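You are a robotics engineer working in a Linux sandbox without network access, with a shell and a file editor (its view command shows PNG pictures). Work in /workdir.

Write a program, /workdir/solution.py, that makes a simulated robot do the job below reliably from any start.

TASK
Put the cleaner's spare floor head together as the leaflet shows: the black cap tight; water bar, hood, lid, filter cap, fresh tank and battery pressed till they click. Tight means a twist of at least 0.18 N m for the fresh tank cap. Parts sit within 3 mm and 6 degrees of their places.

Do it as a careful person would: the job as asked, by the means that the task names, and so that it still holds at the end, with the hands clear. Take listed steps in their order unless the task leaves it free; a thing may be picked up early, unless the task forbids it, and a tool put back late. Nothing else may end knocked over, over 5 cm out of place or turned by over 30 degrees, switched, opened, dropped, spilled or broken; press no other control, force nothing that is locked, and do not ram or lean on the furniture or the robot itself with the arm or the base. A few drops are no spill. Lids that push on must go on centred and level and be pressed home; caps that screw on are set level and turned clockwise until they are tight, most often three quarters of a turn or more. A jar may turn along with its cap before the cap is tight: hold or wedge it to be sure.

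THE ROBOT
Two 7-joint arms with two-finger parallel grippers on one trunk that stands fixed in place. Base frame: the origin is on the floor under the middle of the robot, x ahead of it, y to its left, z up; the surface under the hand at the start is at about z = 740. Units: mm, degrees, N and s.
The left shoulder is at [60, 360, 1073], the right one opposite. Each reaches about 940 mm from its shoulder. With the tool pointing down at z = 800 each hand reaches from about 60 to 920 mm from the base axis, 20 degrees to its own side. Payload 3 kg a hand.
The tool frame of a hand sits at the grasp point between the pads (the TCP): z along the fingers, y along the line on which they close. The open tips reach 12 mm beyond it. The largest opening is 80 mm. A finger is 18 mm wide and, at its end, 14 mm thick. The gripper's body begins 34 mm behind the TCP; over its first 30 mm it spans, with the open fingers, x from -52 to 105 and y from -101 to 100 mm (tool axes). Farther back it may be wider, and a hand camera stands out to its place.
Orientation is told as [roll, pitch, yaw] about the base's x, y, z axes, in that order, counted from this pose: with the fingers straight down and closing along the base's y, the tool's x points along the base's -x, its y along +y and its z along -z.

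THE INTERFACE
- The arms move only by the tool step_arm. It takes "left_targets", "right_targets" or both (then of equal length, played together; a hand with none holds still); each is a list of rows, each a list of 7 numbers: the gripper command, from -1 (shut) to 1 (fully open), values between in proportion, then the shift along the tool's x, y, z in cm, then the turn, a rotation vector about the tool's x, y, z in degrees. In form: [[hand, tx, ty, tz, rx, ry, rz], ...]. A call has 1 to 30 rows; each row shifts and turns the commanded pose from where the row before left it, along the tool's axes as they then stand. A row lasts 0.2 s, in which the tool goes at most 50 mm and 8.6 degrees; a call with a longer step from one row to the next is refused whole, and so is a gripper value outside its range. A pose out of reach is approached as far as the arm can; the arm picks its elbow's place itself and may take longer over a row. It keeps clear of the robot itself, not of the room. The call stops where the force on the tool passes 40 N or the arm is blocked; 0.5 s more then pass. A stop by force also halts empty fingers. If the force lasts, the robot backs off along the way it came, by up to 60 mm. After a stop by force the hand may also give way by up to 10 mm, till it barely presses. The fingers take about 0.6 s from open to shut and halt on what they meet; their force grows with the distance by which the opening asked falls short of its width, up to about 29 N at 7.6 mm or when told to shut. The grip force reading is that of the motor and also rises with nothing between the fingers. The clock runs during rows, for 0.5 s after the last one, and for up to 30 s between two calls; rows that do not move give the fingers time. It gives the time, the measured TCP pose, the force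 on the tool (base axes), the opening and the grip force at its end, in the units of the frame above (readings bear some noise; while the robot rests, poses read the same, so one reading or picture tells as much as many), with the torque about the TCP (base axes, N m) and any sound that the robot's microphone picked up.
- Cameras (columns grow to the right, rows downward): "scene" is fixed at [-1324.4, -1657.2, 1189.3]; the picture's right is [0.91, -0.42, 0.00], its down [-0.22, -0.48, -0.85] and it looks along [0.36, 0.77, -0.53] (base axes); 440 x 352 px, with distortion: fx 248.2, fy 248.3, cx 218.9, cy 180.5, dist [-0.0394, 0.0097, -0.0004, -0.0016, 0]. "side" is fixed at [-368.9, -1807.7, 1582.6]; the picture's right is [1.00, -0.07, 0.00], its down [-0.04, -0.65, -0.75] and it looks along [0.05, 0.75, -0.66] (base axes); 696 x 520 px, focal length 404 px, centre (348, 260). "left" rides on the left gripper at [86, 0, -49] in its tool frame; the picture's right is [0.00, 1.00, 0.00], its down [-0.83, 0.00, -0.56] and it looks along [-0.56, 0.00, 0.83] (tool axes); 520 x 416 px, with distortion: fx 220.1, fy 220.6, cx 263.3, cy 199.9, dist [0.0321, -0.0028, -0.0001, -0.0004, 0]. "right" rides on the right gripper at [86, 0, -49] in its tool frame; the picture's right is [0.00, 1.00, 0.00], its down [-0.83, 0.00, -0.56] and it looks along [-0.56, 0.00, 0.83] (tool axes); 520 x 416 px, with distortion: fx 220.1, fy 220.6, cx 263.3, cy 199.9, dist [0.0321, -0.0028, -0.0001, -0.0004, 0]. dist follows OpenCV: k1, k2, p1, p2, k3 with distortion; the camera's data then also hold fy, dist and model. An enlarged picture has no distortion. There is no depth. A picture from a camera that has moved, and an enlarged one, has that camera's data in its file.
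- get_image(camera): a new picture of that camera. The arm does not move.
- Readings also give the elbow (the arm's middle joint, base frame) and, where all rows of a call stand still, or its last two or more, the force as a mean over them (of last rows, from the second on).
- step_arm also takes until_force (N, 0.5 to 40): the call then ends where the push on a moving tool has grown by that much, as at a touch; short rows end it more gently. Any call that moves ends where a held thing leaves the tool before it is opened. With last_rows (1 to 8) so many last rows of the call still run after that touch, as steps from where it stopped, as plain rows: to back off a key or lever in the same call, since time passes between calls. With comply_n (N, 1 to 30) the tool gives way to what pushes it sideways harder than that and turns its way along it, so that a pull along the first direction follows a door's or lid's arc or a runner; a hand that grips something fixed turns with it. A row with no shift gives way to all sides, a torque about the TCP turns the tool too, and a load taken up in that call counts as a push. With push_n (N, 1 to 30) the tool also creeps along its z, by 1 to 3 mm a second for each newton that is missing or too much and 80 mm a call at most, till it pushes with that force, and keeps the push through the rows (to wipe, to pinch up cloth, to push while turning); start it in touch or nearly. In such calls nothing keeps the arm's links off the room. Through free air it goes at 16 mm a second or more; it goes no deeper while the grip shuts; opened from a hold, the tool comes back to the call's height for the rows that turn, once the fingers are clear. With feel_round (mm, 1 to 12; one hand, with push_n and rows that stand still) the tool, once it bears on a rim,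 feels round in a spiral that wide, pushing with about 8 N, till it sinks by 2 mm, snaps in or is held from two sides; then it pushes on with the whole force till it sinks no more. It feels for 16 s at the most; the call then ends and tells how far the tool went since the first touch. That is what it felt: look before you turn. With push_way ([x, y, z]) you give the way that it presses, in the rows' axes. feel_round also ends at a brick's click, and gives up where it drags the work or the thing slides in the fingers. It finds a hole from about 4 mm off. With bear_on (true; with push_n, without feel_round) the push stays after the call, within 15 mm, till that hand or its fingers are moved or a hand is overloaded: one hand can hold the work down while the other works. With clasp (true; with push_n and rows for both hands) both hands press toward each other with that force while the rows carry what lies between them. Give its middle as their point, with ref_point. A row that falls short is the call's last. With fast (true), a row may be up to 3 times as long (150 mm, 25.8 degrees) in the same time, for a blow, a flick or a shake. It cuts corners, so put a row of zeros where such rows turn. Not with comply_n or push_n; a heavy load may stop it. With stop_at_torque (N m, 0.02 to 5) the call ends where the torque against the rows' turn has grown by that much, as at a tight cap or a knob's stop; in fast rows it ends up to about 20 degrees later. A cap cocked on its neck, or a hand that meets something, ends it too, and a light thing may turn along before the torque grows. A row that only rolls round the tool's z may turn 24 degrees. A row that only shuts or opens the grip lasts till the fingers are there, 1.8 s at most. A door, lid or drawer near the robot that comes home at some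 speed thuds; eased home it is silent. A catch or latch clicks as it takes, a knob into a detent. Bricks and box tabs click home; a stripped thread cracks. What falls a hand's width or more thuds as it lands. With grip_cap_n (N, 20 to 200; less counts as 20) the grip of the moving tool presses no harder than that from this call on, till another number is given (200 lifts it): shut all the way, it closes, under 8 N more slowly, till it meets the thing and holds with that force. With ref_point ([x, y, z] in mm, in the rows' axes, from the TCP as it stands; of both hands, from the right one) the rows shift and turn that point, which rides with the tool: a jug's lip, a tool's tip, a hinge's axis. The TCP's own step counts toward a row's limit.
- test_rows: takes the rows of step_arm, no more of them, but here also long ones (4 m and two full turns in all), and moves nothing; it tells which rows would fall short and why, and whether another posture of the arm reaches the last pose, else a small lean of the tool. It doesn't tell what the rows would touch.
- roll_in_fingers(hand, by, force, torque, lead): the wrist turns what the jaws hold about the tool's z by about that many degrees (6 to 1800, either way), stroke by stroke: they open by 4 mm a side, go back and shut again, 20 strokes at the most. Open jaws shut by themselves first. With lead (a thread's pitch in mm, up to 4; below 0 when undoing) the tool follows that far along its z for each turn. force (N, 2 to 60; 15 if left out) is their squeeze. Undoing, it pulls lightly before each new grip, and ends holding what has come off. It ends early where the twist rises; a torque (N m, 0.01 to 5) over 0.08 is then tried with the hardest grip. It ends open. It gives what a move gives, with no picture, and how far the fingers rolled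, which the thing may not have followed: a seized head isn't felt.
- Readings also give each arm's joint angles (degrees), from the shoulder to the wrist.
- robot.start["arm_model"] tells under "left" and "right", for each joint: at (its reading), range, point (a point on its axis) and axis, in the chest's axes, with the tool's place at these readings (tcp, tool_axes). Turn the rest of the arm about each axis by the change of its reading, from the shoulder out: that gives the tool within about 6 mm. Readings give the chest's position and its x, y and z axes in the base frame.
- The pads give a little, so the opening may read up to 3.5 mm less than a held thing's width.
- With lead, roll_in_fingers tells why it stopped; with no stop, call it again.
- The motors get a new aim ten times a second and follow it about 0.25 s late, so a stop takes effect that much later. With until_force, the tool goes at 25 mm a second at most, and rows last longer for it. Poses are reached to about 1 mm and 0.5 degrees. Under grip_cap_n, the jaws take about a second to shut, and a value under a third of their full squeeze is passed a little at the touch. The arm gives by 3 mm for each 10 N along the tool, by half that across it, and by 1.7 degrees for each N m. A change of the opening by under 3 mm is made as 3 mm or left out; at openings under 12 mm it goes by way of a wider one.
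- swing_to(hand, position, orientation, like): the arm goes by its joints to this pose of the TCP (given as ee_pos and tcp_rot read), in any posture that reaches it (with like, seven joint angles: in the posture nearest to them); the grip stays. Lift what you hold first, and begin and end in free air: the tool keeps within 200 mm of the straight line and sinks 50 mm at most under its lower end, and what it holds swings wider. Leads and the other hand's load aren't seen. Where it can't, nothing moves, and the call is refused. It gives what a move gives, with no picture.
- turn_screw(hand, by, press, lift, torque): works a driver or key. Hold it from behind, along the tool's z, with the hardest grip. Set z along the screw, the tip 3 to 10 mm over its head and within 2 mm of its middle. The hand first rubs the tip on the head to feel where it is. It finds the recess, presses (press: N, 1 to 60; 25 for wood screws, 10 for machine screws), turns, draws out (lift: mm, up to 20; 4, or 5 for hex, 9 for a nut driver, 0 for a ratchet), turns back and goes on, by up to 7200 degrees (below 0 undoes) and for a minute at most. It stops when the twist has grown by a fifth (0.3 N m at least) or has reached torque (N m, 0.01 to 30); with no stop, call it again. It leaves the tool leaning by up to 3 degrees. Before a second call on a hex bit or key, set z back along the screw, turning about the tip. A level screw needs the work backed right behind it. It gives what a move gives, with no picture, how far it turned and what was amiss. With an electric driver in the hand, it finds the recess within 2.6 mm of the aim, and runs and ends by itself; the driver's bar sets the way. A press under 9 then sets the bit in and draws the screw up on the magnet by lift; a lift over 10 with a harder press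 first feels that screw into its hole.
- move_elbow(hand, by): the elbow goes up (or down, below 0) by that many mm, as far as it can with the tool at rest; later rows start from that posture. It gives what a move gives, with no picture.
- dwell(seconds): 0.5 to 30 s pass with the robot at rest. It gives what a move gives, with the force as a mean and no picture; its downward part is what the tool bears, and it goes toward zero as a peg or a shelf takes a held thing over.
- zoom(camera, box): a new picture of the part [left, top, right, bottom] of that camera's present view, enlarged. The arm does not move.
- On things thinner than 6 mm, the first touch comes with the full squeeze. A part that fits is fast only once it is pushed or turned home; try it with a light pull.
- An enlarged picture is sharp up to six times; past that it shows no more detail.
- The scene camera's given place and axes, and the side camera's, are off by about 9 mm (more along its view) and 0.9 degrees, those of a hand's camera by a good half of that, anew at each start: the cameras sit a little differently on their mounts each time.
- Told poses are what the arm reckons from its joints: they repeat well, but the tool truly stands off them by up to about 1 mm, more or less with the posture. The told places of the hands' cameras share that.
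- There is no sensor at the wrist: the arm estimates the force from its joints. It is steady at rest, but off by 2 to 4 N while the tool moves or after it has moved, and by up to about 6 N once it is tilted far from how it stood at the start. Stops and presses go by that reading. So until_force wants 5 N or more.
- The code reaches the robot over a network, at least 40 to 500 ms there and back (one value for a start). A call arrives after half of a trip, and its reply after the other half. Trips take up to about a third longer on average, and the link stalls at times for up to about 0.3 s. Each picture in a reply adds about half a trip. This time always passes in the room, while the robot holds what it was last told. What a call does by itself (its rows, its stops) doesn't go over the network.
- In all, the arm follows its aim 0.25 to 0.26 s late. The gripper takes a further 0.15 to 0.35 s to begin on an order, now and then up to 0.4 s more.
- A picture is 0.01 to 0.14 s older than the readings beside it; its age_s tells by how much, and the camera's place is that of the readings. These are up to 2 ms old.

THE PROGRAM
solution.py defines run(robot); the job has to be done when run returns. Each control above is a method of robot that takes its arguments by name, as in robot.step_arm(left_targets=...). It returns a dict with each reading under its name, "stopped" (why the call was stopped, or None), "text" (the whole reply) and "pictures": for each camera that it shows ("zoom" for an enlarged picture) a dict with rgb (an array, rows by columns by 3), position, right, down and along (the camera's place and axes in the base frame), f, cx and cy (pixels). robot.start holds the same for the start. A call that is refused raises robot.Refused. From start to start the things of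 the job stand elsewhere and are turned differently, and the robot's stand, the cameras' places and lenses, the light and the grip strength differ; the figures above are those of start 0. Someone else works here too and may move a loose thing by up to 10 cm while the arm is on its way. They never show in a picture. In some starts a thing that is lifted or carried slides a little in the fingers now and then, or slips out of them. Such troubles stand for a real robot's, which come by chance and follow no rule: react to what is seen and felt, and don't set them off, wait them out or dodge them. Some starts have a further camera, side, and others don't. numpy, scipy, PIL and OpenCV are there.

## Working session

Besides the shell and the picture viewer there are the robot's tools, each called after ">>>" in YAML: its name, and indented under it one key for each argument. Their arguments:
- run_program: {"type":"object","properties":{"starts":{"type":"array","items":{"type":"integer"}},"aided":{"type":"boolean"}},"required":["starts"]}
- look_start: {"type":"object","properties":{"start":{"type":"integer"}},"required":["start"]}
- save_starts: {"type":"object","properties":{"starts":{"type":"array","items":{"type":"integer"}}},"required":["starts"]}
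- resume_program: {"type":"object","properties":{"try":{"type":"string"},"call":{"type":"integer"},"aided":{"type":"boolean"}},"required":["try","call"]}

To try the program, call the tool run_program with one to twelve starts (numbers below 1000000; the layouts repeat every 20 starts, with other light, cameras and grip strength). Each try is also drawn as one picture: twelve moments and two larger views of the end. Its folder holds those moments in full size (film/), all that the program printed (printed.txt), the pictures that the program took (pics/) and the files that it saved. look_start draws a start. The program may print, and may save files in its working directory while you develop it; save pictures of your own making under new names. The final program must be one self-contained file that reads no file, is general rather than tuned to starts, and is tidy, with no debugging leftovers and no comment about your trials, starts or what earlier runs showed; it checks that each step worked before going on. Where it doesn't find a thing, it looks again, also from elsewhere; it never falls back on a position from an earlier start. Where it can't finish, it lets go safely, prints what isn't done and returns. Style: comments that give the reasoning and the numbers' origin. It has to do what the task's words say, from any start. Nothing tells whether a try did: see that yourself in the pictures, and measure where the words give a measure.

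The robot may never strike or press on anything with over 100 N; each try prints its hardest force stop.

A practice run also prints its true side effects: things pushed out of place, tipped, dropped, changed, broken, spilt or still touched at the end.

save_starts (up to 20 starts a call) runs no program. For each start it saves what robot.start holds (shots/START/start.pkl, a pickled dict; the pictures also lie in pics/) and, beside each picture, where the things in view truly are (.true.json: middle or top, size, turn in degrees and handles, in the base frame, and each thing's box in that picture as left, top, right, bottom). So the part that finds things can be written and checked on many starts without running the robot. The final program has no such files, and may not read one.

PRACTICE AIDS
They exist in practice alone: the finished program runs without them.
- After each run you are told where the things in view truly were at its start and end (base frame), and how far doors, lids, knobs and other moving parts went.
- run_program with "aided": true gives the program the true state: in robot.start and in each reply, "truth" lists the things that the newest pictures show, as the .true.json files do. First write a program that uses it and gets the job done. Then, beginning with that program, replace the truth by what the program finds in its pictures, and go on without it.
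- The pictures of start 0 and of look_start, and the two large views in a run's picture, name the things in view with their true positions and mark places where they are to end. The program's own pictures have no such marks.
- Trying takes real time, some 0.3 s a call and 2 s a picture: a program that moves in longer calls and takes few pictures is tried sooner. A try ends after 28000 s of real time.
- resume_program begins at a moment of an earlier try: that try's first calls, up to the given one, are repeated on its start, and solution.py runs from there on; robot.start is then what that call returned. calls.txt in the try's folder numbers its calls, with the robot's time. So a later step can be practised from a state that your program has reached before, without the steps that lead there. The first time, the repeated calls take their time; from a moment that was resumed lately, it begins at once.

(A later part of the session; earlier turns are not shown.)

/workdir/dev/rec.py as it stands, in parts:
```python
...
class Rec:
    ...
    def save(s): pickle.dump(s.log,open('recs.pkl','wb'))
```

>>> run_program:
  starts: [120,121,122,123,124,125]

```text
start 120: the program ran to its end; ended at 1188 s after 592 calls; force stops 0; side effects: none; picture: runs/043_start120/film.png
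truly, at the start (base frame, mm): floor head chassis middle [528.0, 106.0, 778.0], turned -97.0 degrees; rear wheel middle [673.0, 427.0, 766.0], turned -90.0 degrees; short roller middle [431.0, 359.0, 767.0], turned -90.0 degrees; lint comb middle [569.0, 359.0, 758.0], turned -90.0 degrees; rear wheel middle [750.0, 373.0, 762.0], turned 140.0 degrees; short roller middle [508.0, 359.0, 767.0], turned -90.0 degrees; lint comb middle [611.0, 359.0, 758.0], turned -90.0 degrees; small dirty-water tank middle [782.0, -180.0, 779.0], turned -5.0 degrees; dirt basket middle [652.0, -303.0, 777.0], turned -90.0 degrees; red float middle [470.0, -183.0, 756.0], turned -90.0 degrees; foam filter middle [470.0, -117.0, 755.0], turned -90.0 degrees; inlet sieve middle [460.0, -247.0, 755.0], turned -90.0 degrees; water bar middle [414.0, -215.0, 757.0], turned -90.0 degrees; roller hood middle [552.0, 500.0, 763.0], turned 0.0 degrees; dirty tank lid middle [524.0, -303.0, 757.0], turned -90.0 degrees; filter cap middle [542.0, -119.0, 757.0], turned -90.0 degrees
truly, at the end (base frame, mm): floor head chassis middle [527.0, 106.0, 778.0], turned -97.0 degrees; rear wheel middle [631.0, 1.0, 763.0], turned -97.0 degrees; short roller middle [434.0, 186.0, 765.0], turned -97.0 degrees; lint comb middle [469.0, 182.0, 776.0], turned -97.0 degrees; rear wheel middle [654.0, 185.0, 763.0], turned -97.0 degrees; short roller middle [419.0, 51.0, 765.0], turned -97.0 degrees; lint comb middle [453.0, 47.0, 776.0], turned -97.0 degrees; small dirty-water tank middle [549.0, 12.0, 801.0], turned 83.0 degrees; dirt basket middle [549.0, 12.0, 799.0], turned -97.0 degrees; red float middle [549.0, 12.0, 782.0], turned -20.0 degrees; foam filter middle [550.0, 12.0, 860.0], turned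 -126.0 degrees; inlet sieve middle [547.0, 197.0, 847.0], turned -66.0 degrees; water bar middle [490.0, 111.0, 776.0], turned -97.0 degrees; roller hood middle [433.0, 118.0, 799.0], turned -97.0 degrees; dirty tank lid middle [549.0, 12.0, 848.0], turned -97.0 degrees; filter cap middle [549.0, 12.0, 863.0], turned -158.0 degrees

start 121: the program ran to its end; ended at 1119 s after 534 calls; force stops 0; side effects: none; picture: runs/043_start121/film.png
truly, at the start (base frame, mm): floor head chassis middle [518.0, 59.0, 778.0], turned 2.0 degrees; rear wheel middle [692.0, 323.0, 762.0], turned 9.0 degrees; short roller middle [381.0, 309.0, 767.0], turned -90.0 degrees; lint comb middle [519.0, 309.0, 758.0], turned -90.0 degrees; rear wheel middle [623.0, 323.0, 766.0], turned -90.0 degrees; short roller middle [458.0, 309.0, 767.0], turned -90.0 degrees; lint comb middle [561.0, 309.0, 758.0], turned -90.0 degrees; small dirty-water tank middle [578.0, -185.0, 783.0], turned -91.0 degrees; dirt basket middle [602.0, -353.0, 777.0], turned -90.0 degrees; red float middle [420.0, -233.0, 756.0], turned -90.0 degrees; foam filter middle [420.0, -167.0, 755.0], turned -90.0 degrees; inlet sieve middle [410.0, -297.0, 755.0], turned -90.0 degrees; water bar middle [340.0, -214.0, 755.0], turned 92.0 degrees; roller hood middle [502.0, 450.0, 763.0], turned 0.0 degrees; dirty tank lid middle [474.0, -353.0, 757.0], turned -90.0 degrees; filter cap middle [492.0, -169.0, 757.0], turned -90.0 degrees
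truly, at the end (base frame, mm): floor head chassis middle [518.0, 59.0, 778.0], turned 2.0 degrees; rear wheel middle [422.0, 172.0, 763.0], turned 2.0 degrees; short roller middle [455.0, -46.0, 765.0], turned -178.0 degrees; rear wheel middle [605.0, 179.0, 763.0], turned -178.0 degrees; short roller middle [591.0, -39.0, 765.0], turned 2.0 degrees; lint comb middle [453.0, -10.0, 776.0], turned -178.0 degrees; small dirty-water tank middle [609.0, 95.0, 801.0], turned 2.0 degrees; dirt basket middle [609.0, 95.0, 799.0], turned -177.0 degrees; red float middle [609.0, 95.0, 782.0], turned -28.0 degrees; foam filter middle [610.0, 94.0, 860.0], turned -57.0 degrees; inlet sieve middle [427.0, 64.0, 847.0], turned -42.0 degrees; water bar middle [520.0, 21.0, 776.0], turned -178.0 degrees; roller hood middle [522.0, -36.0, 799.0], turned 2.0 degrees; dirty tank lid middle [609.0, 95.0, 848.0], turned 2.0 degrees; filter cap middle [609.0, 95.0, 863.0], turned -102.0 degrees; small fresh-water tank middle [425.0, 88.0, 806.0], turned 2.0 degrees

start 122: the program ran to its end; ended at 971 s after 525 calls; force stops 0; side effects: none; picture: runs/043_start122/film.png
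truly, at the start (base frame, mm): floor head chassis middle [476.0, 153.0, 778.0], turned 99.0 degrees; rear wheel middle [756.0, 428.0, 762.0], turned 109.0 degrees; short roller middle [379.0, 409.0, 767.0], turned -90.0 degrees; lint comb middle [519.0, 409.0, 758.0], turned -90.0 degrees; rear wheel middle [699.0, 469.0, 762.0], turned -34.0 degrees; short roller middle [456.0, 409.0, 767.0], turned -90.0 degrees; lint comb middle [561.0, 409.0, 758.0], turned -90.0 degrees; small dirty-water tank middle [607.0, -85.0, 783.0], turned -88.0 degrees; dirt basket middle [616.0, -262.0, 777.0], turned -88.0 degrees; red float middle [416.0, -156.0, 756.0], turned 87.0 degrees; foam filter middle [427.0, -84.0, 755.0], turned -88.0 degrees; inlet sieve middle [422.0, -214.0, 755.0], turned -88.0 degrees; water bar middle [354.0, -197.0, 755.0], turned -95.0 degrees; roller hood middle [502.0, 550.0, 763.0], turned 0.0 degrees; dirty tank lid middle [488.0, -268.0, 757.0], turned -88.0 degrees; filter cap middle [499.0, -83.0, 757.0], turned -88.0 degrees
truly, at the end (base frame, mm): floor head chassis middle [476.0, 153.0, 778.0], turned 99.0 degrees; rear wheel middle [375.0, 44.0, 763.0], turned 98.0 degrees; short roller middle [588.0, 100.0, 765.0], turned 99.0 degrees; lint comb middle [531.0, 230.0, 776.0], turned -81.0 degrees; rear wheel middle [347.0, 226.0, 763.0], turned 99.0 degrees; short roller middle [566.0, 235.0, 765.0], turned -81.0 degrees; lint comb middle [553.0, 96.0, 776.0], turned -82.0 degrees; small dirty-water tank middle [430.0, 239.0, 801.0], turned -81.0 degrees; dirt basket middle [430.0, 239.0, 799.0], turned -81.0 degrees; red float middle [430.0, 239.0, 782.0], turned 58.0 degrees; foam filter middle [430.0, 238.0, 860.0], turned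 -38.0 degrees; water bar middle [513.0, 158.0, 776.0], turned -81.0 degrees; roller hood middle [570.0, 167.0, 799.0], turned 99.0 degrees; dirty tank lid middle [430.0, 239.0, 848.0], turned -81.0 degrees; filter cap middle [430.0, 239.0, 863.0], turned -94.0 degrees; small fresh-water tank middle [458.0, 57.0, 806.0], turned 99.0 degrees

start 123: the program ran to its end; ended at 970 s after 538 calls; force stops 0; side effects: none; picture: runs/043_start123/film.png
truly, at the start (base frame, mm): floor head chassis middle [500.0, 145.0, 778.0], turned 98.0 degrees; rear wheel middle [623.0, 477.0, 766.0], turned -90.0 degrees; short roller middle [381.0, 409.0, 767.0], turned -90.0 degrees; lint comb middle [519.0, 409.0, 758.0], turned -90.0 degrees; rear wheel middle [696.0, 453.0, 762.0], turned -163.0 degrees; short roller middle [458.0, 409.0, 767.0], turned -90.0 degrees; lint comb middle [561.0, 409.0, 758.0], turned -90.0 degrees; small dirty-water tank middle [614.0, -85.0, 783.0], turned -89.0 degrees; dirt basket middle [620.0, -263.0, 777.0], turned -89.0 degrees; red float middle [436.0, -147.0, 756.0], turned -89.0 degrees; foam filter middle [434.0, -81.0, 755.0], turned -89.0 degrees; water bar middle [380.0, -180.0, 757.0], turned -89.0 degrees; roller hood middle [502.0, 550.0, 763.0], turned 0.0 degrees; dirty tank lid middle [492.0, -266.0, 757.0], turned -89.0 degrees; filter cap middle [506.0, -81.0, 757.0], turned -89.0 degrees; small fresh-water tank middle [616.0, -175.0, 788.0], turned -89.0 degrees
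truly, at the end (base frame, mm): floor head chassis middle [500.0, 145.0, 778.0], turned 98.0 degrees; rear wheel middle [372.0, 221.0, 763.0], turned -82.0 degrees; short roller middle [610.0, 90.0, 765.0], turned 97.0 degrees; lint comb middle [557.0, 222.0, 776.0], turned -83.0 degrees; rear wheel middle [397.0, 38.0, 763.0], turned 98.0 degrees; short roller middle [592.0, 225.0, 765.0], turned -82.0 degrees; lint comb middle [575.0, 86.0, 776.0], turned -83.0 degrees; small dirty-water tank middle [456.0, 232.0, 801.0], turned -82.0 degrees; dirt basket middle [456.0, 233.0, 799.0], turned -82.0 degrees; red float middle [457.0, 233.0, 782.0], turned -116.0 degrees; foam filter middle [457.0, 232.0, 860.0], turned -49.0 degrees; inlet sieve middle [502.0, 52.0, 847.0], turned -21.0 degrees; water bar middle [537.0, 150.0, 776.0], turned -82.0 degrees; roller hood middle [594.0, 157.0, 799.0], turned 98.0 degrees; dirty tank lid middle [456.0, 232.0, 848.0], turned -82.0 degrees; filter cap middle [456.0, 232.0, 863.0], turned -51.0 degrees

start 124: the program ran to its end; ended at 1249 s after 586 calls; force stops 0; side effects: none; picture: runs/043_start124/film.png
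truly, at the start (base frame, mm): floor head chassis middle [461.0, 94.0, 778.0], turned -93.0 degrees; rear wheel middle [623.0, 427.0, 766.0], turned -90.0 degrees; short roller middle [381.0, 359.0, 767.0], turned -90.0 degrees; lint comb middle [519.0, 359.0, 758.0], turned -90.0 degrees; rear wheel middle [686.0, 429.0, 762.0], turned -49.0 degrees; short roller middle [458.0, 359.0, 767.0], turned -90.0 degrees; lint comb middle [561.0, 359.0, 758.0], turned -90.0 degrees; small dirty-water tank middle [581.0, -185.0, 783.0], turned 148.0 degrees; dirt basket middle [602.0, -303.0, 777.0], turned -90.0 degrees; red float middle [420.0, -183.0, 756.0], turned -90.0 degrees; foam filter middle [420.0, -117.0, 755.0], turned -90.0 degrees; inlet sieve middle [410.0, -247.0, 755.0], turned -90.0 degrees; water bar middle [364.0, -215.0, 757.0], turned -90.0 degrees; roller hood middle [502.0, 500.0, 763.0], turned 0.0 degrees; dirty tank lid middle [474.0, -303.0, 757.0], turned -90.0 degrees; filter cap middle [492.0, -119.0, 757.0], turned -90.0 degrees
truly, at the end (base frame, mm): floor head chassis middle [460.0, 95.0, 778.0], turned -93.0 degrees; rear wheel middle [571.0, -3.0, 763.0], turned -92.0 degrees; short roller middle [362.0, 168.0, 765.0], turned -93.0 degrees; lint comb middle [390.0, 30.0, 776.0], turned -93.0 degrees; rear wheel middle [581.0, 181.0, 763.0], turned 87.0 degrees; short roller middle [355.0, 31.0, 765.0], turned -93.0 degrees; lint comb middle [396.0, 166.0, 776.0], turned -93.0 degrees; small dirty-water tank middle [488.0, 2.0, 801.0], turned -93.0 degrees; dirt basket middle [488.0, 1.0, 799.0], turned -93.0 degrees; red float middle [488.0, 0.0, 782.0], turned -123.0 degrees; foam filter middle [488.0, 1.0, 860.0], turned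 -119.0 degrees; inlet sieve middle [474.0, 186.0, 847.0], turned -66.0 degrees; water bar middle [422.0, 96.0, 776.0], turned -93.0 degrees; roller hood middle [365.0, 99.0, 799.0], turned -93.0 degrees; dirty tank lid middle [488.0, 2.0, 848.0], turned -93.0 degrees; filter cap middle [488.0, 2.0, 863.0], turned -93.0 degrees

start 125: the program ran to its end; ended at 985 s after 507 calls; force stops 0; side effects: none; picture: runs/043_start125/film.png
truly, at the start (base frame, mm): floor head chassis middle [515.0, 99.0, 778.0], turned -95.0 degrees; rear wheel middle [744.0, 478.0, 762.0], turned 114.0 degrees; short roller middle [431.0, 359.0, 767.0], turned -90.0 degrees; lint comb middle [554.0, 372.0, 758.0], turned 89.0 degrees; rear wheel middle [673.0, 373.0, 766.0], turned -90.0 degrees; short roller middle [508.0, 359.0, 767.0], turned -90.0 degrees; lint comb middle [611.0, 359.0, 758.0], turned -90.0 degrees; small dirty-water tank middle [671.0, -132.0, 783.0], turned -91.0 degrees; dirt basket middle [670.0, -310.0, 777.0], turned -91.0 degrees; red float middle [490.0, -187.0, 756.0], turned -91.0 degrees; foam filter middle [491.0, -121.0, 755.0], turned -91.0 degrees; inlet sieve middle [479.0, -251.0, 755.0], turned -91.0 degrees; water bar middle [434.0, -218.0, 757.0], turned -91.0 degrees; roller hood middle [552.0, 500.0, 763.0], turned 0.0 degrees; dirty tank lid middle [542.0, -308.0, 757.0], turned -91.0 degrees; filter cap middle [563.0, -124.0, 757.0], turned -91.0 degrees
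truly, at the end (base frame, mm): floor head chassis middle [514.0, 100.0, 778.0], turned -95.0 degrees; rear wheel middle [638.0, 180.0, 763.0], turned 85.0 degrees; short roller middle [407.0, 41.0, 765.0], turned -95.0 degrees; lint comb middle [442.0, 39.0, 776.0], turned 85.0 degrees; rear wheel middle [621.0, -2.0, 763.0], turned -95.0 degrees; short roller middle [420.0, 176.0, 765.0], turned -95.0 degrees; lint comb middle [454.0, 174.0, 776.0], turned -96.0 degrees; small dirty-water tank middle [538.0, 6.0, 801.0], turned -95.0 degrees; dirt basket middle [538.0, 6.0, 799.0], turned -95.0 degrees; red float middle [538.0, 5.0, 782.0], turned -21.0 degrees; foam filter middle [539.0, 6.0, 860.0], turned -91.0 degrees; inlet sieve middle [532.0, 191.0, 847.0], turned -96.0 degrees; water bar middle [477.0, 103.0, 776.0], turned -95.0 degrees; roller hood middle [420.0, 108.0, 799.0], turned -95.0 degrees; dirty tank lid middle [538.0, 6.0, 848.0], turned -95.0 degrees; filter cap middle [538.0, 6.0, 863.0], turned -127.0 degrees
```

```bash
cd /workdir; ls runs/043_start120 runs/043_start120/film; for s in 120 121 122 123 124 125; do echo "== $s"; cat runs/043_start$s/printed.txt | head -5; grep -ciE "snap|click" runs/043_start$s/calls.txt; done; head -5 runs/043_start120/calls.txt; tail -30 runs/043_start120/calls.txt; cat dev/summ.py
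```

```text
runs/043_start120:
calls.txt
film
film.png
pics
printed.txt
solution.py

runs/043_start120/film:
00_0s.png
01_59s.png
02_86s.png
03_164s.png
04_233s.png
05_294s.png
06_409s.png
07_504s.png
08_695s.png
09_962s.png
10_1069s.png
11_1188s.png
== 120
0
== 121
0
== 122
0
== 123
0
== 124
0
== 125
0
1 3.0 s step_arm
2 4.9 s step_arm
3 6.7 s step_arm
4 6.8 s zoom
5 9.0 s step_arm
563 1134.3 s step_arm
564 1136.1 s step_arm
565 1137.5 s step_arm
566 1138.8 s step_arm
567 1140.0 s step_arm
568 1141.4 s step_arm
569 1143.1 s step_arm
570 1147.2 s step_arm
571 1147.3 s zoom
572 1148.7 s step_arm
573 1151.6 s step_arm
574 1153.2 s step_arm
575 1154.6 s step_arm
576 1158.7 s step_arm
577 1158.9 s zoom
578 1160.4 s step_arm
579 1161.8 s step_arm
580 1162.7 s step_arm
581 1164.1 s step_arm
582 1165.7 s step_arm
583 1168.8 s step_arm
584 1170.0 s step_arm
585 1173.8 s step_arm
586 1175.7 s step_arm
587 1177.5 s step_arm
588 1179.3 s step_arm
589 1181.2 s step_arm
590 1182.0 s step_arm
591 1183.4 s step_arm
592 1187.5 s step_arm
"""short summary of dev runs: python3 dev/summ.py 025"""
import sys,glob,re
for d in sorted(glob.glob('/workdir/runs/'+sys.argv[1]+'*')):
    try: L=open(d+'/moves.txt').read().split('\n')
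    except OSError: print(d,'no log'); continue
    out=[]; key=''; low={}
    for l in L:
        w=l.split()
        if not w: continue
        if l.startswith('   #'):
            if 'pop' in l or 'thud' in l or 'crack' in l: out.append(f'{key}:{w[0]}'+l[l.index('heard'):][6:30].strip())
            if 'left the tool' in l and key!='foam': out.append(f'{key}:{w[0]}LEFT')
            if 'move ' in l[:22]: out.append(f'{key}:elbow')
            continue
        if len(w)>2 and w[2]=='cost': key=w[0]
        if w[0] in('TROUBLE','GAVE','ALL'): out.append('<'+l[:70]+'>')
        elif w[0] in('felt','again','chassis'): out.append(f'{key}:{l.strip()[:28]}')
        elif w[0]=='short' and float(w[1])>2.5: out.append(f'{key}:short{w[1]}')
        elif w[0] in('pushed','pressed') and w[-1]=='False': out.append(f'{key}:{l.strip()}')
        elif w[0]=='gap' and float(w[1])<3.5: out.append(f'{key}:{l.strip()}')
        elif w[0]=='turned': tw=l
        elif w[0] in('seen','held','seat','check','holder'):
            m=re.match(r' \w+ \[([^\]]*)\] ([\d.]+)',l); v=[float(x) for x in m[1].split()]; met=float(m[2])
            if met<.42: out.append(f'{key}:{w[0]}{met}')
            n=sum(x*x for x in v[:3])**.5
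            if w[0]=='check' and n>2.4 or w[0]=='held' and (n>2.5 or abs(v[4])>4): out.append(f'{key}:{w[0]}{v}')
    print(d.split('/')[-1],*out,[l for l in L if l.startswith(' turned')][-1:],sep=' | ')
```

View /workdir/runs/043_start120/film.png

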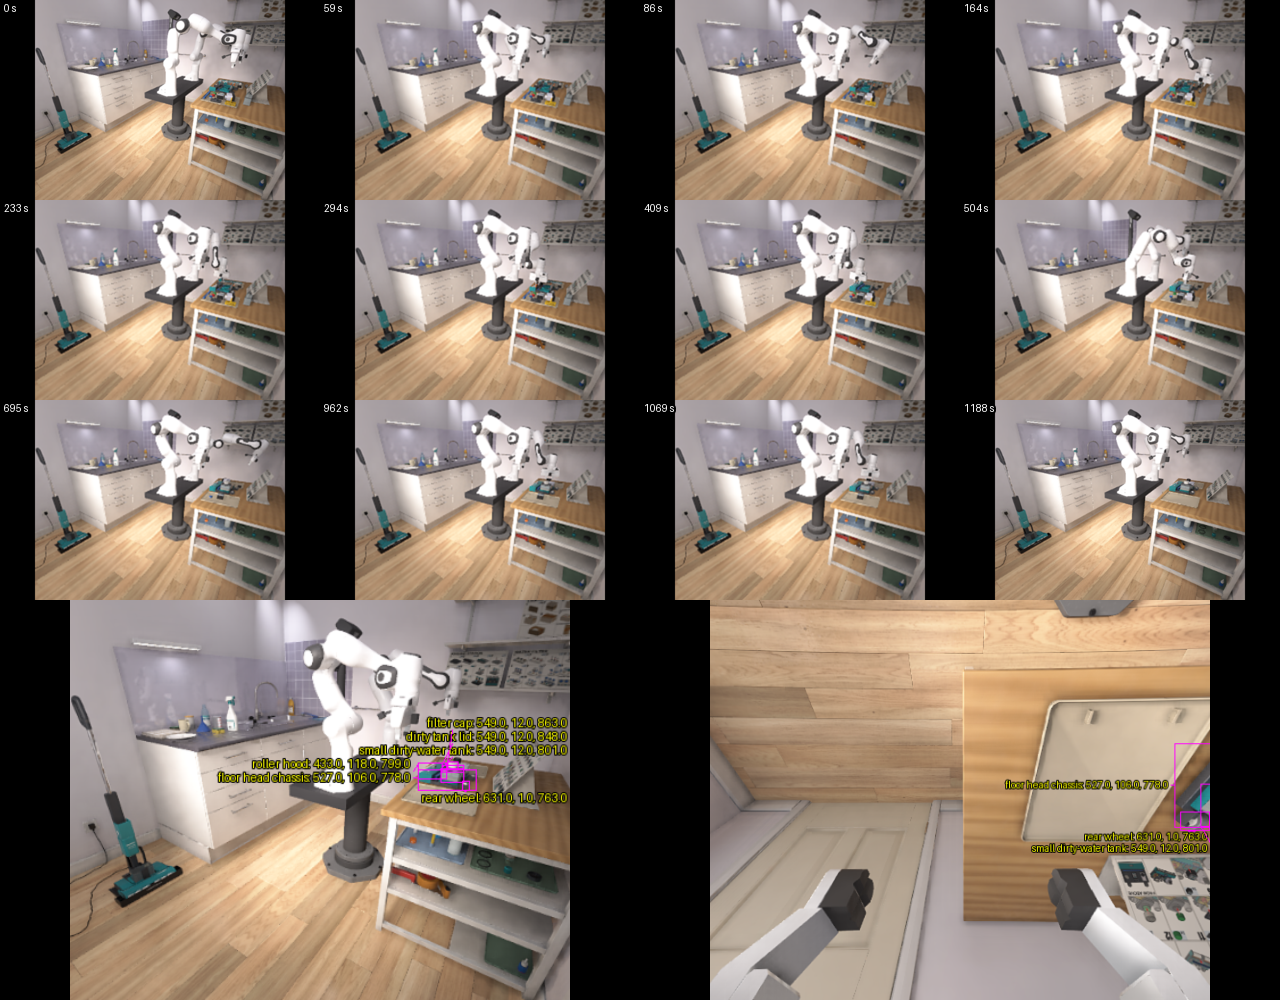

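```bash
cd /workdir && ls runs/043_start120/pics | tail -8; cat > dev/last.py <<'EOF'
"""the last n pictures that the program took in each try of a run"""
import sys,glob
from PIL import Image,ImageDraw
ds=sorted(glob.glob('/workdir/runs/'+sys.argv[1]+'*')); n=int(sys.argv[2]); W,H=325,260
im=Image.new('RGB',(W*n,H*len(ds)))
for r,d in enumerate(ds):
    for c,f in enumerate(sorted(glob.glob(d+'/pics/*.png')+glob.glob(d+'/pics/*.jpg'))[-n:]):
        im.paste(Image.open(f).convert('RGB').resize((W,H)),(c*W,r*H)); ImageDraw.Draw(im).text((c*W+3,r*H+3),d[-8:]+' '+f.split('/')[-1],fill='yellow')
im.save('/workdir/dev/t.png')
EOF
python3 dev/last.py 043 4
```

```text
454_zoom.json
454_zoom.png
456_zoom.json
456_zoom.png
622_zoom.json
622_zoom.png
628_zoom.json
628_zoom.png
```

View /workdir/dev/t.png

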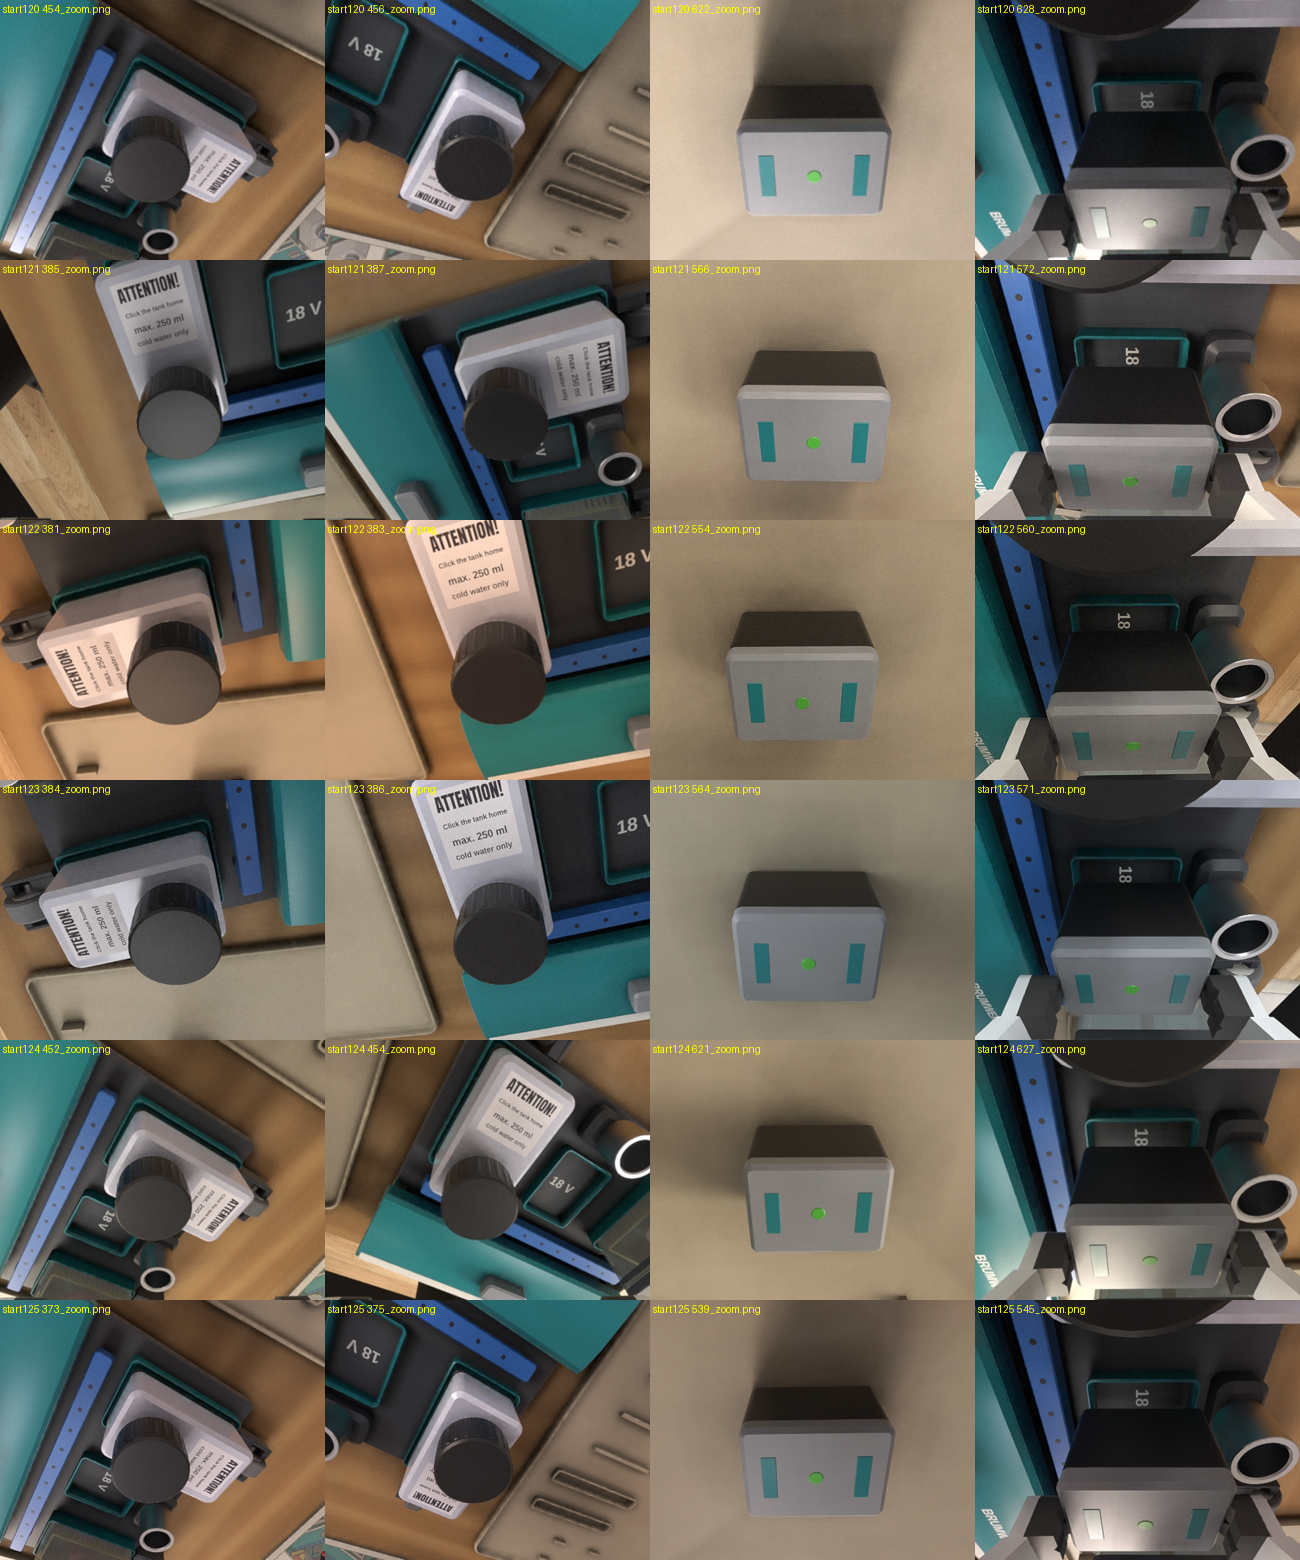

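```bash
cd /workdir && for d in runs/03[3-9]_* runs/04[0-2]_*; do [ -f $d/moves.txt ] && echo "$(basename $d) strokes=$(grep -c '^ turned' $d/moves.txt) pops=$(grep -c 'pop' $d/moves.txt) thud=$(grep -c 'thud' $d/moves.txt) $(grep -E '^(ALL|GAVE)' $d/moves.txt) | $(grep '^TROUBLE' $d/moves.txt | cut -c9-45 | tr '\n' ';' | cut -c1-170)"; done; cat dev/hooks.py | head -80
```

```text
034_start57 strokes=0 pops=0 thud=0  | 
034_start58 strokes=36 pops=0 thud=0 ALL DONE 959.4 clicks 6 | 
034_start60 strokes=0 pops=0 thud=0  | 
034_start62 strokes=0 pops=0 thud=0  | 
034_start64 strokes=36 pops=1 thud=0 ALL DONE 1106.3 clicks 6 | 
034_start65 strokes=36 pops=0 thud=0 ALL DONE 1008.4 clicks 6 | 
034_start67 strokes=37 pops=1 thud=0 ALL DONE 984.4 clicks 6 | 
034_start71 strokes=37 pops=1 thud=0 ALL DONE 1212.6 clicks 6 | roller it slipped from the fingers;bar it slipped from the fingers;
036_start80 strokes=0 pops=0 thud=0 GAVE UP no grip is found for it | dirty it slipped from the fingers;lid it slipped from the fingers;lid no grip is found for it;lid no grip is found for it;lid no grip is found for it;lid no grip is found
036_start89 strokes=36 pops=0 thud=0 ALL DONE 1028.0 clicks 6 | wheel the jaws did not close on it;
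036_start90 strokes=35 pops=0 thud=0 ALL DONE 1016.4 clicks 6 | cap it does not sit in its place;
036_start92 strokes=36 pops=0 thud=0 ALL DONE 891.3 clicks 6 | 
036_start93 strokes=36 pops=0 thud=0 ALL DONE 1041.2 clicks 6 | comb it is not where it was;
036_start94 strokes=37 pops=1 thud=0 ALL DONE 912.2 clicks 6 | 
037_start80 strokes=0 pops=0 thud=0 ALL DONE 875.3 clicks 3 | fresh it is not where it was;
038_start80 strokes=0 pops=0 thud=0  | 
039_start92 strokes=0 pops=0 thud=0  | 
039_start93 strokes=0 pops=0 thud=0  | 
039_start94 strokes=0 pops=0 thud=0  | sieve it is not where it was;sieve it is not where it was;
040_start112 strokes=36 pops=0 thud=0 ALL DONE 1041.5 clicks 6 | injected drop hood [ 452.6  551.5  86;hood it slipped from the fingers;dirty it slipped from the fingers;injected drop float [ 358.4 -142.4  8;float it slipped from the f
040_start95 strokes=0 pops=0 thud=0 GAVE UP there is no room for the hand | injected drop comb [ 518.7  409.8  85;comb it slipped from the fingers;injected drop dirty [598.5 -74.  897.;dirty it slipped from the fingers;fresh there is no room for 
040_start96 strokes=0 pops=0 thud=1 GAVE UP it does not go in | injected drop comb [ 520.8  309.5  86;comb it slipped from the fingers;comb it slipped from the fingers;comb it lies the other way round;injected drop lid [ 474.1 -365.2 
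040_start97 strokes=0 pops=0 thud=0 GAVE UP a call was refused (it found no way there; nothing moved) | injected drop bar [ 300.3 -172.4  848;bar it slipped from the fingers;bar the hand met something on its way;twist [-74.   1. 104. 127. 162. -10. ;fresh a call was refused
040_start98 strokes=36 pops=1 thud=0 ALL DONE 1163.2 clicks 6 | injected drop roller [515.6 353.5 866;roller it slipped from the fingers;injected drop foam [ 473.8 -135.6  84;foam it slipped from the fingers;injected drop filter_cap [
040_start99 strokes=37 pops=1 thud=2 ALL DONE 1244.4 clicks 6 | injected drop wheel [ 722.9  377.9  8;wheel it slipped from the fingers;injected drop basket [ 716.6 -357.9  ;basket it slipped from the fingers;foam the jaws did not clo
041_start97 strokes=0 pops=0 thud=0 ALL DONE 812.9 clicks 5 | 
042_start95 strokes=0 pops=0 thud=0 ALL DONE 861.6 clicks 5 | 
"""practice hooks, put before the program in the practice build only"""
import sys,pickle,time,glob; sys.path.insert(0,'/workdir/dev')
import numpy as np,cv2
np.set_printoptions(suppress=True,precision=2,linewidth=220)
from rec import Rec
G={}; S=dict(rb=None,n=0,t0=time.time(),resume=None)
def attach(robot):
    S['rb']=Rec(robot,0); return S['rb']
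def say(*a): print(*a,file=S['rb'].file if S['rb'] else sys.stdout,flush=True); (S['rb'] and str(a[0]).startswith(('TROUBLE','ALL DONE')) and print(*a))
def show(T): return np.round(np.r_[T[:3,3],G['rotvec'](T[:3,:3])],1)
def draw(v,items,hiding=None):
    im=(255*(v.rgb[:,:,::-1]/255.)**.6).astype(np.uint8).copy(); cover=None if hiding is None else v.cover(hiding)
    for m,T in items:
        i=v.visible_edges(m,T,cover)
        for u in np.round(v.project(G['apply'](T,m.edge[i]))).astype(int): im[u[1],max(u[0]-1,0):u[0]+1]=(0,0,255)
    return im
def debug(tag,v,items,hiding=None):
    rb=S['rb']
    if not rb: return
    im=draw(v,items,hiding); cv2.putText(im,f"{S['n']} #{rb.n} {tag}",(3,14),0,.5,(255,255,255),1); cv2.imwrite(f"ov_{S['n']:03d}.jpg",im); S['n']+=1
    for r in rb.log:
        if r['pic']['rgb'] is v.rgb: r.setdefault('fits',[]).append((tag,v.pose,v.cast,[(next((k for k in G['MODELS'] if G['MODELS'][k] is m),'?'),T) for m,T in items]))
def keep(J,done):
    rb=S['rb']
    pickle.dump(dict(now={k:v for k,v in J.rig.now.items() if k!='pictures'},pictures={k:p for k,p in rb.start['pictures'].items() if k in('left','right')},parts=[{k:v for k,v in vars(p).items() if k not in('kind','model')} for p in J.parts],arms=[(a.mount,a.cast,a.opening,a.aim) for a in J.arms],n=rb.n,done=done,ground=J.ground,clicks=J.rig.clicks),open(f'state_{done}.pkl','wb'))
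    print(f"[step {done} at call {rb.n}, {time.time()-S['t0']:.0f} s]",file=rb.file)
def load(path): return pickle.load(open(glob.glob('/workdir/runs/'+path)[0],'rb'))
def put(J,D):
    for p,d in zip(J.parts,D['parts']): vars(p).update(d)
    for a,x in zip(J.arms,D['arms']): a.mount,a.cast,a.opening,a.aim=x
    J.ground=D['ground']; J.rig.clicks=D['clicks']
def resume(path):
    S['pattern']=path
def restore(J):
    D=S['resume']
    if not D: return 0
    put(J,D); return D['done'] or -1
_attach=attach
def attach(robot):
    rb=_attach(robot)
    if S.get('pattern') and robot.start['time_s']>0:
        for f in sorted(glob.glob('/workdir/runs/'+S['pattern']+'*/state_*.pkl'),reverse=True):
            D=pickle.load(open(f,'rb'))
            if abs(D['now']['time_s']-robot.start['time_s'])<.35 and all(np.abs(np.subtract(D['now'][k],robot.start[k])).max()<1.5 for k in('left_ee_pos','right_ee_pos')): S['resume']=D; print('resumed',f,file=rb.file); break
        else: raise SystemExit('no state')
    D=S['resume']
    if D: rb.start={**D['now'],**rb.start,'pictures':D['pictures']}; rb.start.pop('heard',None); rb.state.update(D['now']); rb.n=D['n']
    return rb
```

```bash
cd /workdir && for d in 034_start64 034_start67 034_start71 036_start94 040_start98 040_start99; do echo "== $d"; grep -n -B5 -A6 'pop' runs/$d/moves.txt | cut -c1-215; done; ls dev | head -100; ls *.png dev/*.png 2>/dev/null
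```

```text
== 034_start64
551-   #465 948s step l [473.4, 185.5, 858.7] [-0.1, 0.0, -107.9] F[-1.0, 2.5, -0.8] T[-0.26, 0.02, 0.1] w51.7 g0.0 {'grip_cap_n': 200}  
552- turned 721 [0.] 0.0 clicks 5
553-   #466 951s step l [474.0, 185.5, 859.0] [-0.2, -0.1, -78.1] F[-1.1, 1.5, 0.4] T[-0.25, -0.05, 0.07] w51.7 g0.1   
554-   #467 952s step l [473.0, 185.2, 859.2] [-0.2, -0.1, -78.1] F[-0.9, 1.7, -0.4] T[-0.23, -0.05, 0.07] w51.7 g0.0   
555-   #468 954s step l [473.2, 186.3, 859.1] [-0.2, 0.0, -77.6] F[-1.8, 3.8, -1.3] T[-0.08, -0.12, 0.09] w41.4 g18.4 {'grip_cap_n': 20}  
556:   #469 956s step l [473.5, 185.6, 858.9] [-0.1, 0.0, -107.8] F[0.4, 2.1, 2.1] T[-0.13, 0.1, 0.04] w41.0 g37.1 {'stop_at_torque': 0.3, 'grip_cap_n': 200}  heard: pop 
557-   #470 958s step l [473.1, 185.6, 857.9] [0.2, 0.2, -107.9] F[0.2, 0.0, -1.1] T[-0.02, 0.0, 0.01] w52.1 g0.0 {'grip_cap_n': 200}  heard: snap 
558- turned 751 [-0.03] -0.0 clicks 5
559-   #471 960s step l [473.1, 185.7, 859.9] [-0.1, 0.0, -77.9] F[1.1, 0.5, -0.9] T[-0.06, 0.1, -0.02] w52.1 g0.1   
560-   #472 962s step l [473.2, 185.7, 859.9] [-0.1, 0.0, -77.9] F[0.5, 0.7, -0.4] T[-0.1, 0.09, -0.03] w41.4 g18.6 {'grip_cap_n': 20}  
561-   #473 964s step l [473.5, 185.6, 859.7] [-0.1, 0.0, -108.0] F[-1.8, 0.2, 4.7] T[-0.09, -0.17, 0.02] w41.0 g36.9 {'stop_at_torque': 0.3, 'grip_cap_n': 200}  
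562-   #474 966s step l [473.4, 185.8, 858.6] [-0.1, 0.0, -108.0] F[-0.8, 0.0, 0.3] T[-0.07, -0.11, 0.04] w52.1 g0.1 {'grip_cap_n': 200}  
== 034_start67
495-   #404 782s step l [337.1, 148.5, 860.2] [0.0, 0.1, 160.9] F[-1.6, 0.2, 3.5] T[0.1, -0.29, 0.05] w41.3 g36.9 {'stop_at_torque': 0.3, 'grip_cap_n': 200}  head pan, tilt: [17.1, 53.6] 
496-   #405 784s step l [336.9, 148.4, 859.3] [0.1, 0.1, 160.7] F[-0.8, -0.8, 0.7] T[0.12, -0.24, 0.11] w52.3 g0.0 {'grip_cap_n': 200}  head pan, tilt: [17.1, 53.6] 
497- turned 601 [0.02] -0.02 clicks 5
498-   #406 786s step l [337.2, 149.2, 860.5] [0.0, 0.1, -169.1] F[-1.9, -0.4, -0.5] T[0.01, -0.41, 0.03] w52.3 g0.0   head pan, tilt: [17.1, 53.6] 
499-   #407 788s step l [337.6, 148.3, 860.3] [0.0, 0.1, -169.1] F[-2.0, 0.6, 0.1] T[-0.09, -0.39, -0.01] w52.3 g0.1   head pan, tilt: [17.1, 53.6] 
500:   #408 790s step l [337.6, 148.6, 860.2] [0.0, 0.1, -169.1] F[-1.1, -0.6, 0.3] T[0.1, -0.17, 0.06] w41.1 g18.9 {'grip_cap_n': 20}  head pan, tilt: [17.1, 53.6] heard: pop 
501-   #409 792s step l [337.3, 148.5, 859.9] [0.1, 0.0, 161.0] F[-2.4, 0.3, 5.0] T[0.02, -0.23, 0.09] w40.8 g37.2 {'stop_at_torque': 0.3, 'grip_cap_n': 200}  head pan, tilt: [17.1, 53.6] 
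502-   #410 793s step l [337.1, 148.2, 859.2] [0.1, 0.0, 160.8] F[-1.3, -0.8, 1.0] T[0.06, -0.3, 0.07] w51.7 g0.0 {'grip_cap_n': 200}  head pan, tilt: [17.1, 53.6] heard: snap 
503- turned 631 [0.1] 0.06 clicks 5
504-   #411 795s step l [336.9, 148.5, 860.3] [-0.1, 0.2, -169.0] F[-0.4, -0.8, 1.1] T[0.08, -0.06, 0.14] w51.7 g0.1   head pan, tilt: [17.1, 53.6] 
505-   #412 797s step l [337.0, 148.4, 860.4] [-0.1, 0.3, -169.0] F[-0.5, -1.2, 1.3] T[0.11, -0.08, 0.15] w41.6 g17.3 {'grip_cap_n': 20}  head pan, tilt: [17.1, 53.6] 
506-   #413 799s step l [337.0, 148.2, 860.1] [-0.2, 0.2, 161.0] F[-1.4, -1.7, 2.8] T[0.39, -0.1, 0.13] w41.1 g37.0 {'stop_at_torque': 0.3, 'grip_cap_n': 200}  head pan, tilt: [17.1, 53.6] 
== 034_start71
539- turned 540 [-0.23] -0.11 clicks 5
540-   #451 978s step l [355.5, 160.7, 862.0] [0.1, 0.3, -161.5] F[1.4, -0.5, -1.9] T[-0.1, 0.23, 0.09] w51.9 g0.1   
541-   #452 980s step l [354.7, 161.7, 862.3] [0.1, 0.3, -161.5] F[1.6, -1.2, -1.9] T[-0.02, 0.26, 0.06] w51.9 g0.0   
542-   #453 982s step l [354.0, 160.8, 862.1] [0.1, 0.3, -161.5] F[2.0, -1.0, -1.5] T[-0.06, 0.26, 0.07] w51.9 g0.0   
543-   #454 984s step l [354.7, 160.3, 862.1] [0.1, 0.3, -161.5] F[1.9, -0.7, -1.5] T[-0.09, 0.24, 0.06] w51.9 g0.2   
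544:   #455 986s step l [354.8, 160.6, 862.0] [-0.2, 0.0, -161.5] F[1.8, -2.2, 1.6] T[-0.06, 0.15, 0.0] w41.6 g19.7 {'grip_cap_n': 20}  heard: pop 
545-   #456 988s step l [354.5, 160.9, 861.9] [-0.2, 0.0, 168.4] F[1.2, -0.4, 4.2] T[-0.07, 0.43, -0.06] w41.4 g32.1 {'stop_at_torque': 0.3, 'grip_cap_n': 200}  
546-   #457 990s step l [354.7, 160.6, 860.8] [-0.2, 0.0, 168.3] F[2.1, -1.3, 1.4] T[0.0, 0.42, -0.05] w52.4 g0.0 {'grip_cap_n': 200}  heard: snap 
547- turned 570 [-0.12] -0.06 clicks 5
548-   #458 992s step l [355.2, 160.5, 861.3] [-0.1, 0.1, -161.8] F[3.0, -0.4, -0.4] T[-0.04, 0.28, -0.06] w52.4 g0.0   
549-   #459 995s step l [355.0, 160.7, 861.3] [-0.1, 0.1, -161.8] F[2.5, -0.2, -0.6] T[-0.04, 0.25, -0.03] w41.4 g18.9 {'grip_cap_n': 20}  
550-   #460 997s step l [355.0, 160.5, 861.0] [-0.2, 0.1, 168.2] F[-0.2, -0.9, 3.0] T[-0.05, 0.06, 0.08] w41.1 g32.1 {'stop_at_torque': 0.3, 'grip_cap_n': 200}  
== 036_start94
394-   #319 600s step l [526.7, 248.1, 863.3] [0.2, 0.5, -111.3] F[-0.7, 0.4, 2.1] T[0.0, 0.16, -0.07] w41.1 g41.4 {'stop_at_torque': 0.3, 'grip_cap_n': 200}  
395-   #320 602s step l [526.7, 248.1, 862.5] [0.2, 0.5, -110.8] F[0.4, -0.6, 0.9] T[0.09, 0.14, -0.11] w52.4 g0.1 {'grip_cap_n': 200}  
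396- turned 90 [0.02] 0.03 clicks 5
397-   #321 604s step l [526.3, 248.0, 863.7] [0.3, 0.4, -81.1] F[0.0, 0.4, -0.8] T[0.01, 0.06, -0.03] w52.4 g0.0   
398-   #322 606s step l [526.5, 248.0, 863.7] [0.3, 0.4, -81.1] F[0.1, -0.5, -0.5] T[0.08, 0.05, -0.04] w41.1 g17.0 {'grip_cap_n': 20}  
399:   #323 607s step l [526.7, 247.9, 863.5] [0.1, 0.5, -110.9] F[-0.9, -0.3, 1.6] T[0.06, -0.04, -0.15] w40.8 g41.4 {'stop_at_torque': 0.3, 'grip_cap_n': 200}  heard: pop 
400-   #324 609s step l [526.1, 248.2, 862.4] [-0.2, 0.3, -111.0] F[0.8, -0.3, 0.0] T[0.11, 0.14, -0.09] w51.7 g0.1 {'grip_cap_n': 200}  heard: snap 
401- turned 120 [-0.12] -0.09 clicks 5
402-   #325 611s step l [526.2, 248.6, 864.0] [0.2, 0.5, -80.9] F[-0.2, -0.4, -0.3] T[0.1, 0.03, -0.1] w51.7 g0.0   
403-   #326 613s step l [526.8, 247.7, 864.0] [0.2, 0.5, -81.0] F[0.0, -0.3, 0.6] T[0.07, 0.07, -0.09] w51.7 g0.1   
404-   #327 615s step l [526.8, 247.7, 864.0] [0.2, 0.5, -81.0] F[-0.3, -0.2, 0.4] T[0.07, 0.06, -0.1] w41.5 g16.8 {'grip_cap_n': 20}  
405-   #328 616s step l [526.4, 247.8, 863.8] [0.2, 0.5, -111.2] F[-0.8, 1.5, 2.8] T[0.02, 0.09, -0.11] w41.1 g41.4 {'stop_at_torque': 0.3, 'grip_cap_n': 200}  
== 040_start98
445- seat [-0.4 -0.3 -0.2] 0.55
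446- holder [-0.   0.   0.1] 0.71
447-   #375 760s step r [543.8, 180.8, 882.6] [-0.4, 0.2, 59.6] F[-0.1, -0.7, -1.9] T[0.12, 0.01, 0.08] w31.7 g43.1   
448-   #376 761s step r [543.2, 180.1, 876.7] [-0.3, 0.3, 59.6] F[-0.4, -0.5, -1.2] T[0.17, 0.07, 0.0] w31.7 g42.9   
449-   #377 763s step r [542.1, 180.4, 877.1] [-0.2, 0.8, 59.6] F[-2.0, 0.1, -1.7] T[0.09, -0.22, 0.05] w31.7 g43.1   
450:   #378 764s step r [542.1, 180.3, 862.8] [-0.4, 0.4, 59.6] F[0.5, -2.4, -2.4] T[0.34, 0.16, -0.01] w31.7 g42.6 {'until_force': 8}  heard: pop 
451- short -0.7 off [-0.4 -0.1] drop 4.5
452-   #379 766s step r [542.4, 180.2, 863.0] [-0.3, 0.4, 59.6] F[0.5, -2.5, -2.5] T[0.34, 0.18, -0.01] w39.6 g0.2 {'grip_cap_n': 200}  heard: snap 
453-   #380 767s step r [542.4, 180.2, 908.9] [-0.3, 0.4, 59.6] F[-0.9, 0.3, -1.4] T[0.01, 0.03, 0.01] w39.6 g0.1   
454-   #381 769s step r [542.8, 179.6, 932.6] [0.1, 0.2, 59.6] F[-0.2, -2.6, -1.1] T[0.33, 0.07, 0.05] w79.7 g0.1   
455- check [ 0.2 -0.  -0.4 -0.1 -0.4 -0.1] 0.64 free [ 0.2 -0.1 -0.3 -0.1 -0.4 -0.2] 0.64
456-[step 16 at call 382, 954 s]
== 040_start99
654-   #539 1143s step l [624.0, 137.2, 856.4] [-0.1, -0.1, -74.0] F[1.7, 1.0, 0.3] T[-0.07, 0.16, 0.03] w41.6 g16.8 {'grip_cap_n': 20}  
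655-   #540 1145s step l [624.1, 137.2, 856.2] [0.0, -0.1, -103.5] F[1.2, 2.2, 3.6] T[-0.12, 0.1, 0.24] w41.2 g41.0 {'stop_at_torque': 0.3, 'grip_cap_n': 200}  
656-   #541 1147s step l [624.2, 137.2, 855.3] [0.0, -0.1, -103.6] F[0.5, 0.4, 1.3] T[0.03, 0.04, 0.04] w52.2 g0.0 {'grip_cap_n': 200}  
657- turned 1080 [0.21] 0.2 clicks 5
658-   #542 1149s step l [623.8, 136.7, 855.9] [-0.3, 0.1, -73.9] F[0.2, 1.8, -0.1] T[-0.14, -0.05, 0.08] w52.2 g0.1   
659:   #543 1152s step l [624.0, 136.9, 855.9] [-0.3, 0.1, -73.9] F[-0.6, 1.0, -0.6] T[-0.04, -0.09, 0.03] w41.5 g16.5 {'grip_cap_n': 20}  heard: pop 
660-   #544 1153s step l [624.0, 136.8, 856.0] [-0.1, 0.0, -81.3] F[1.8, -1.4, -1.1] T[-0.09, 0.08, -0.1] w41.2 g41.7 {'stop_at_torque': 0.3, 'grip_cap_n': 200} STOP stopped in row 3 (left hand): the torque grew by 
661-   #545 1155s step l [624.1, 138.2, 857.0] [-0.3, 0.1, -83.9] F[-1.0, 0.8, 3.8] T[-0.16, -0.09, 0.38] w41.2 g41.7   
662-   #546 1156s step l [623.9, 138.3, 856.8] [-0.2, 0.2, -87.6] F[-1.0, -0.6, 3.6] T[0.13, -0.17, 0.27] w41.0 g40.4   
663-   #547 1158s step l [623.8, 137.9, 856.6] [-0.1, 0.3, -90.9] F[-1.0, -0.1, 4.4] T[0.08, -0.07, 0.24] w40.8 g40.1   
664-   #548 1159s step l [624.0, 138.2, 856.6] [-0.1, 0.1, -93.9] F[-0.9, -2.2, 3.1] T[0.23, -0.03, 0.46] w40.8 g39.6   
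665-   #549 1161s step l [624.0, 138.3, 856.5] [0.0, 0.1, -97.2] F[-0.6, 0.5, 3.3] T[-0.27, -0.24, 0.65] w40.8 g39.3   
Mleft.pkl
Mright.pkl
__pycache__
arm.py
ba.py
ba2.py
bias.py
cal1.py
cal2.py
cal_chassis.pkl
cal_finger.pkl
core.py
data.py
delta18.pkl
e.py
ed.py
ex.py
final_v1.py
final_v2.py
final_v3.py
found.pkl
found_107.pkl
found_119.pkl
geo.py
gt.pkl
harness.py
hooks.py
job.py
job_before_strokes.py
last.py
m_chassis.py
m_parts.py
mont.py
mv.sh
o1.txt
o2.txt
ov.py
p_chassis.pkl
p_left2.pkl
p_left3.pkl
p_right.pkl
p_right2.pkl
parts.py
pfit.py
rec.py
see.py
sheet.py
sheet0.png
sheet1.png
sheet2.png
sheet3.png
sheet4.png
sol.py
src_before_mem
src_v2
src_v3
summ.py
t.png
t.py
t2.png
t2.py
t3.py
t_find.py
t_flip.py
t_flip2.py
t_flip3.py
t_ho.py
t_ho2.py
t_lie.py
t_mem.py
t_mover.py
t_new.py
t_plan.py
t_state.py
t_survey.py
t_under.py
tab.py
tri.py
vw.py
x_80.py
x_drop.py
x_elbow.py
x_flip.py
x_one.py
x_pop.py
x_reach.py
dev/sheet0.png
dev/sheet1.png
dev/sheet2.png
dev/sheet3.png
dev/sheet4.png
dev/t.png
dev/t2.png
```

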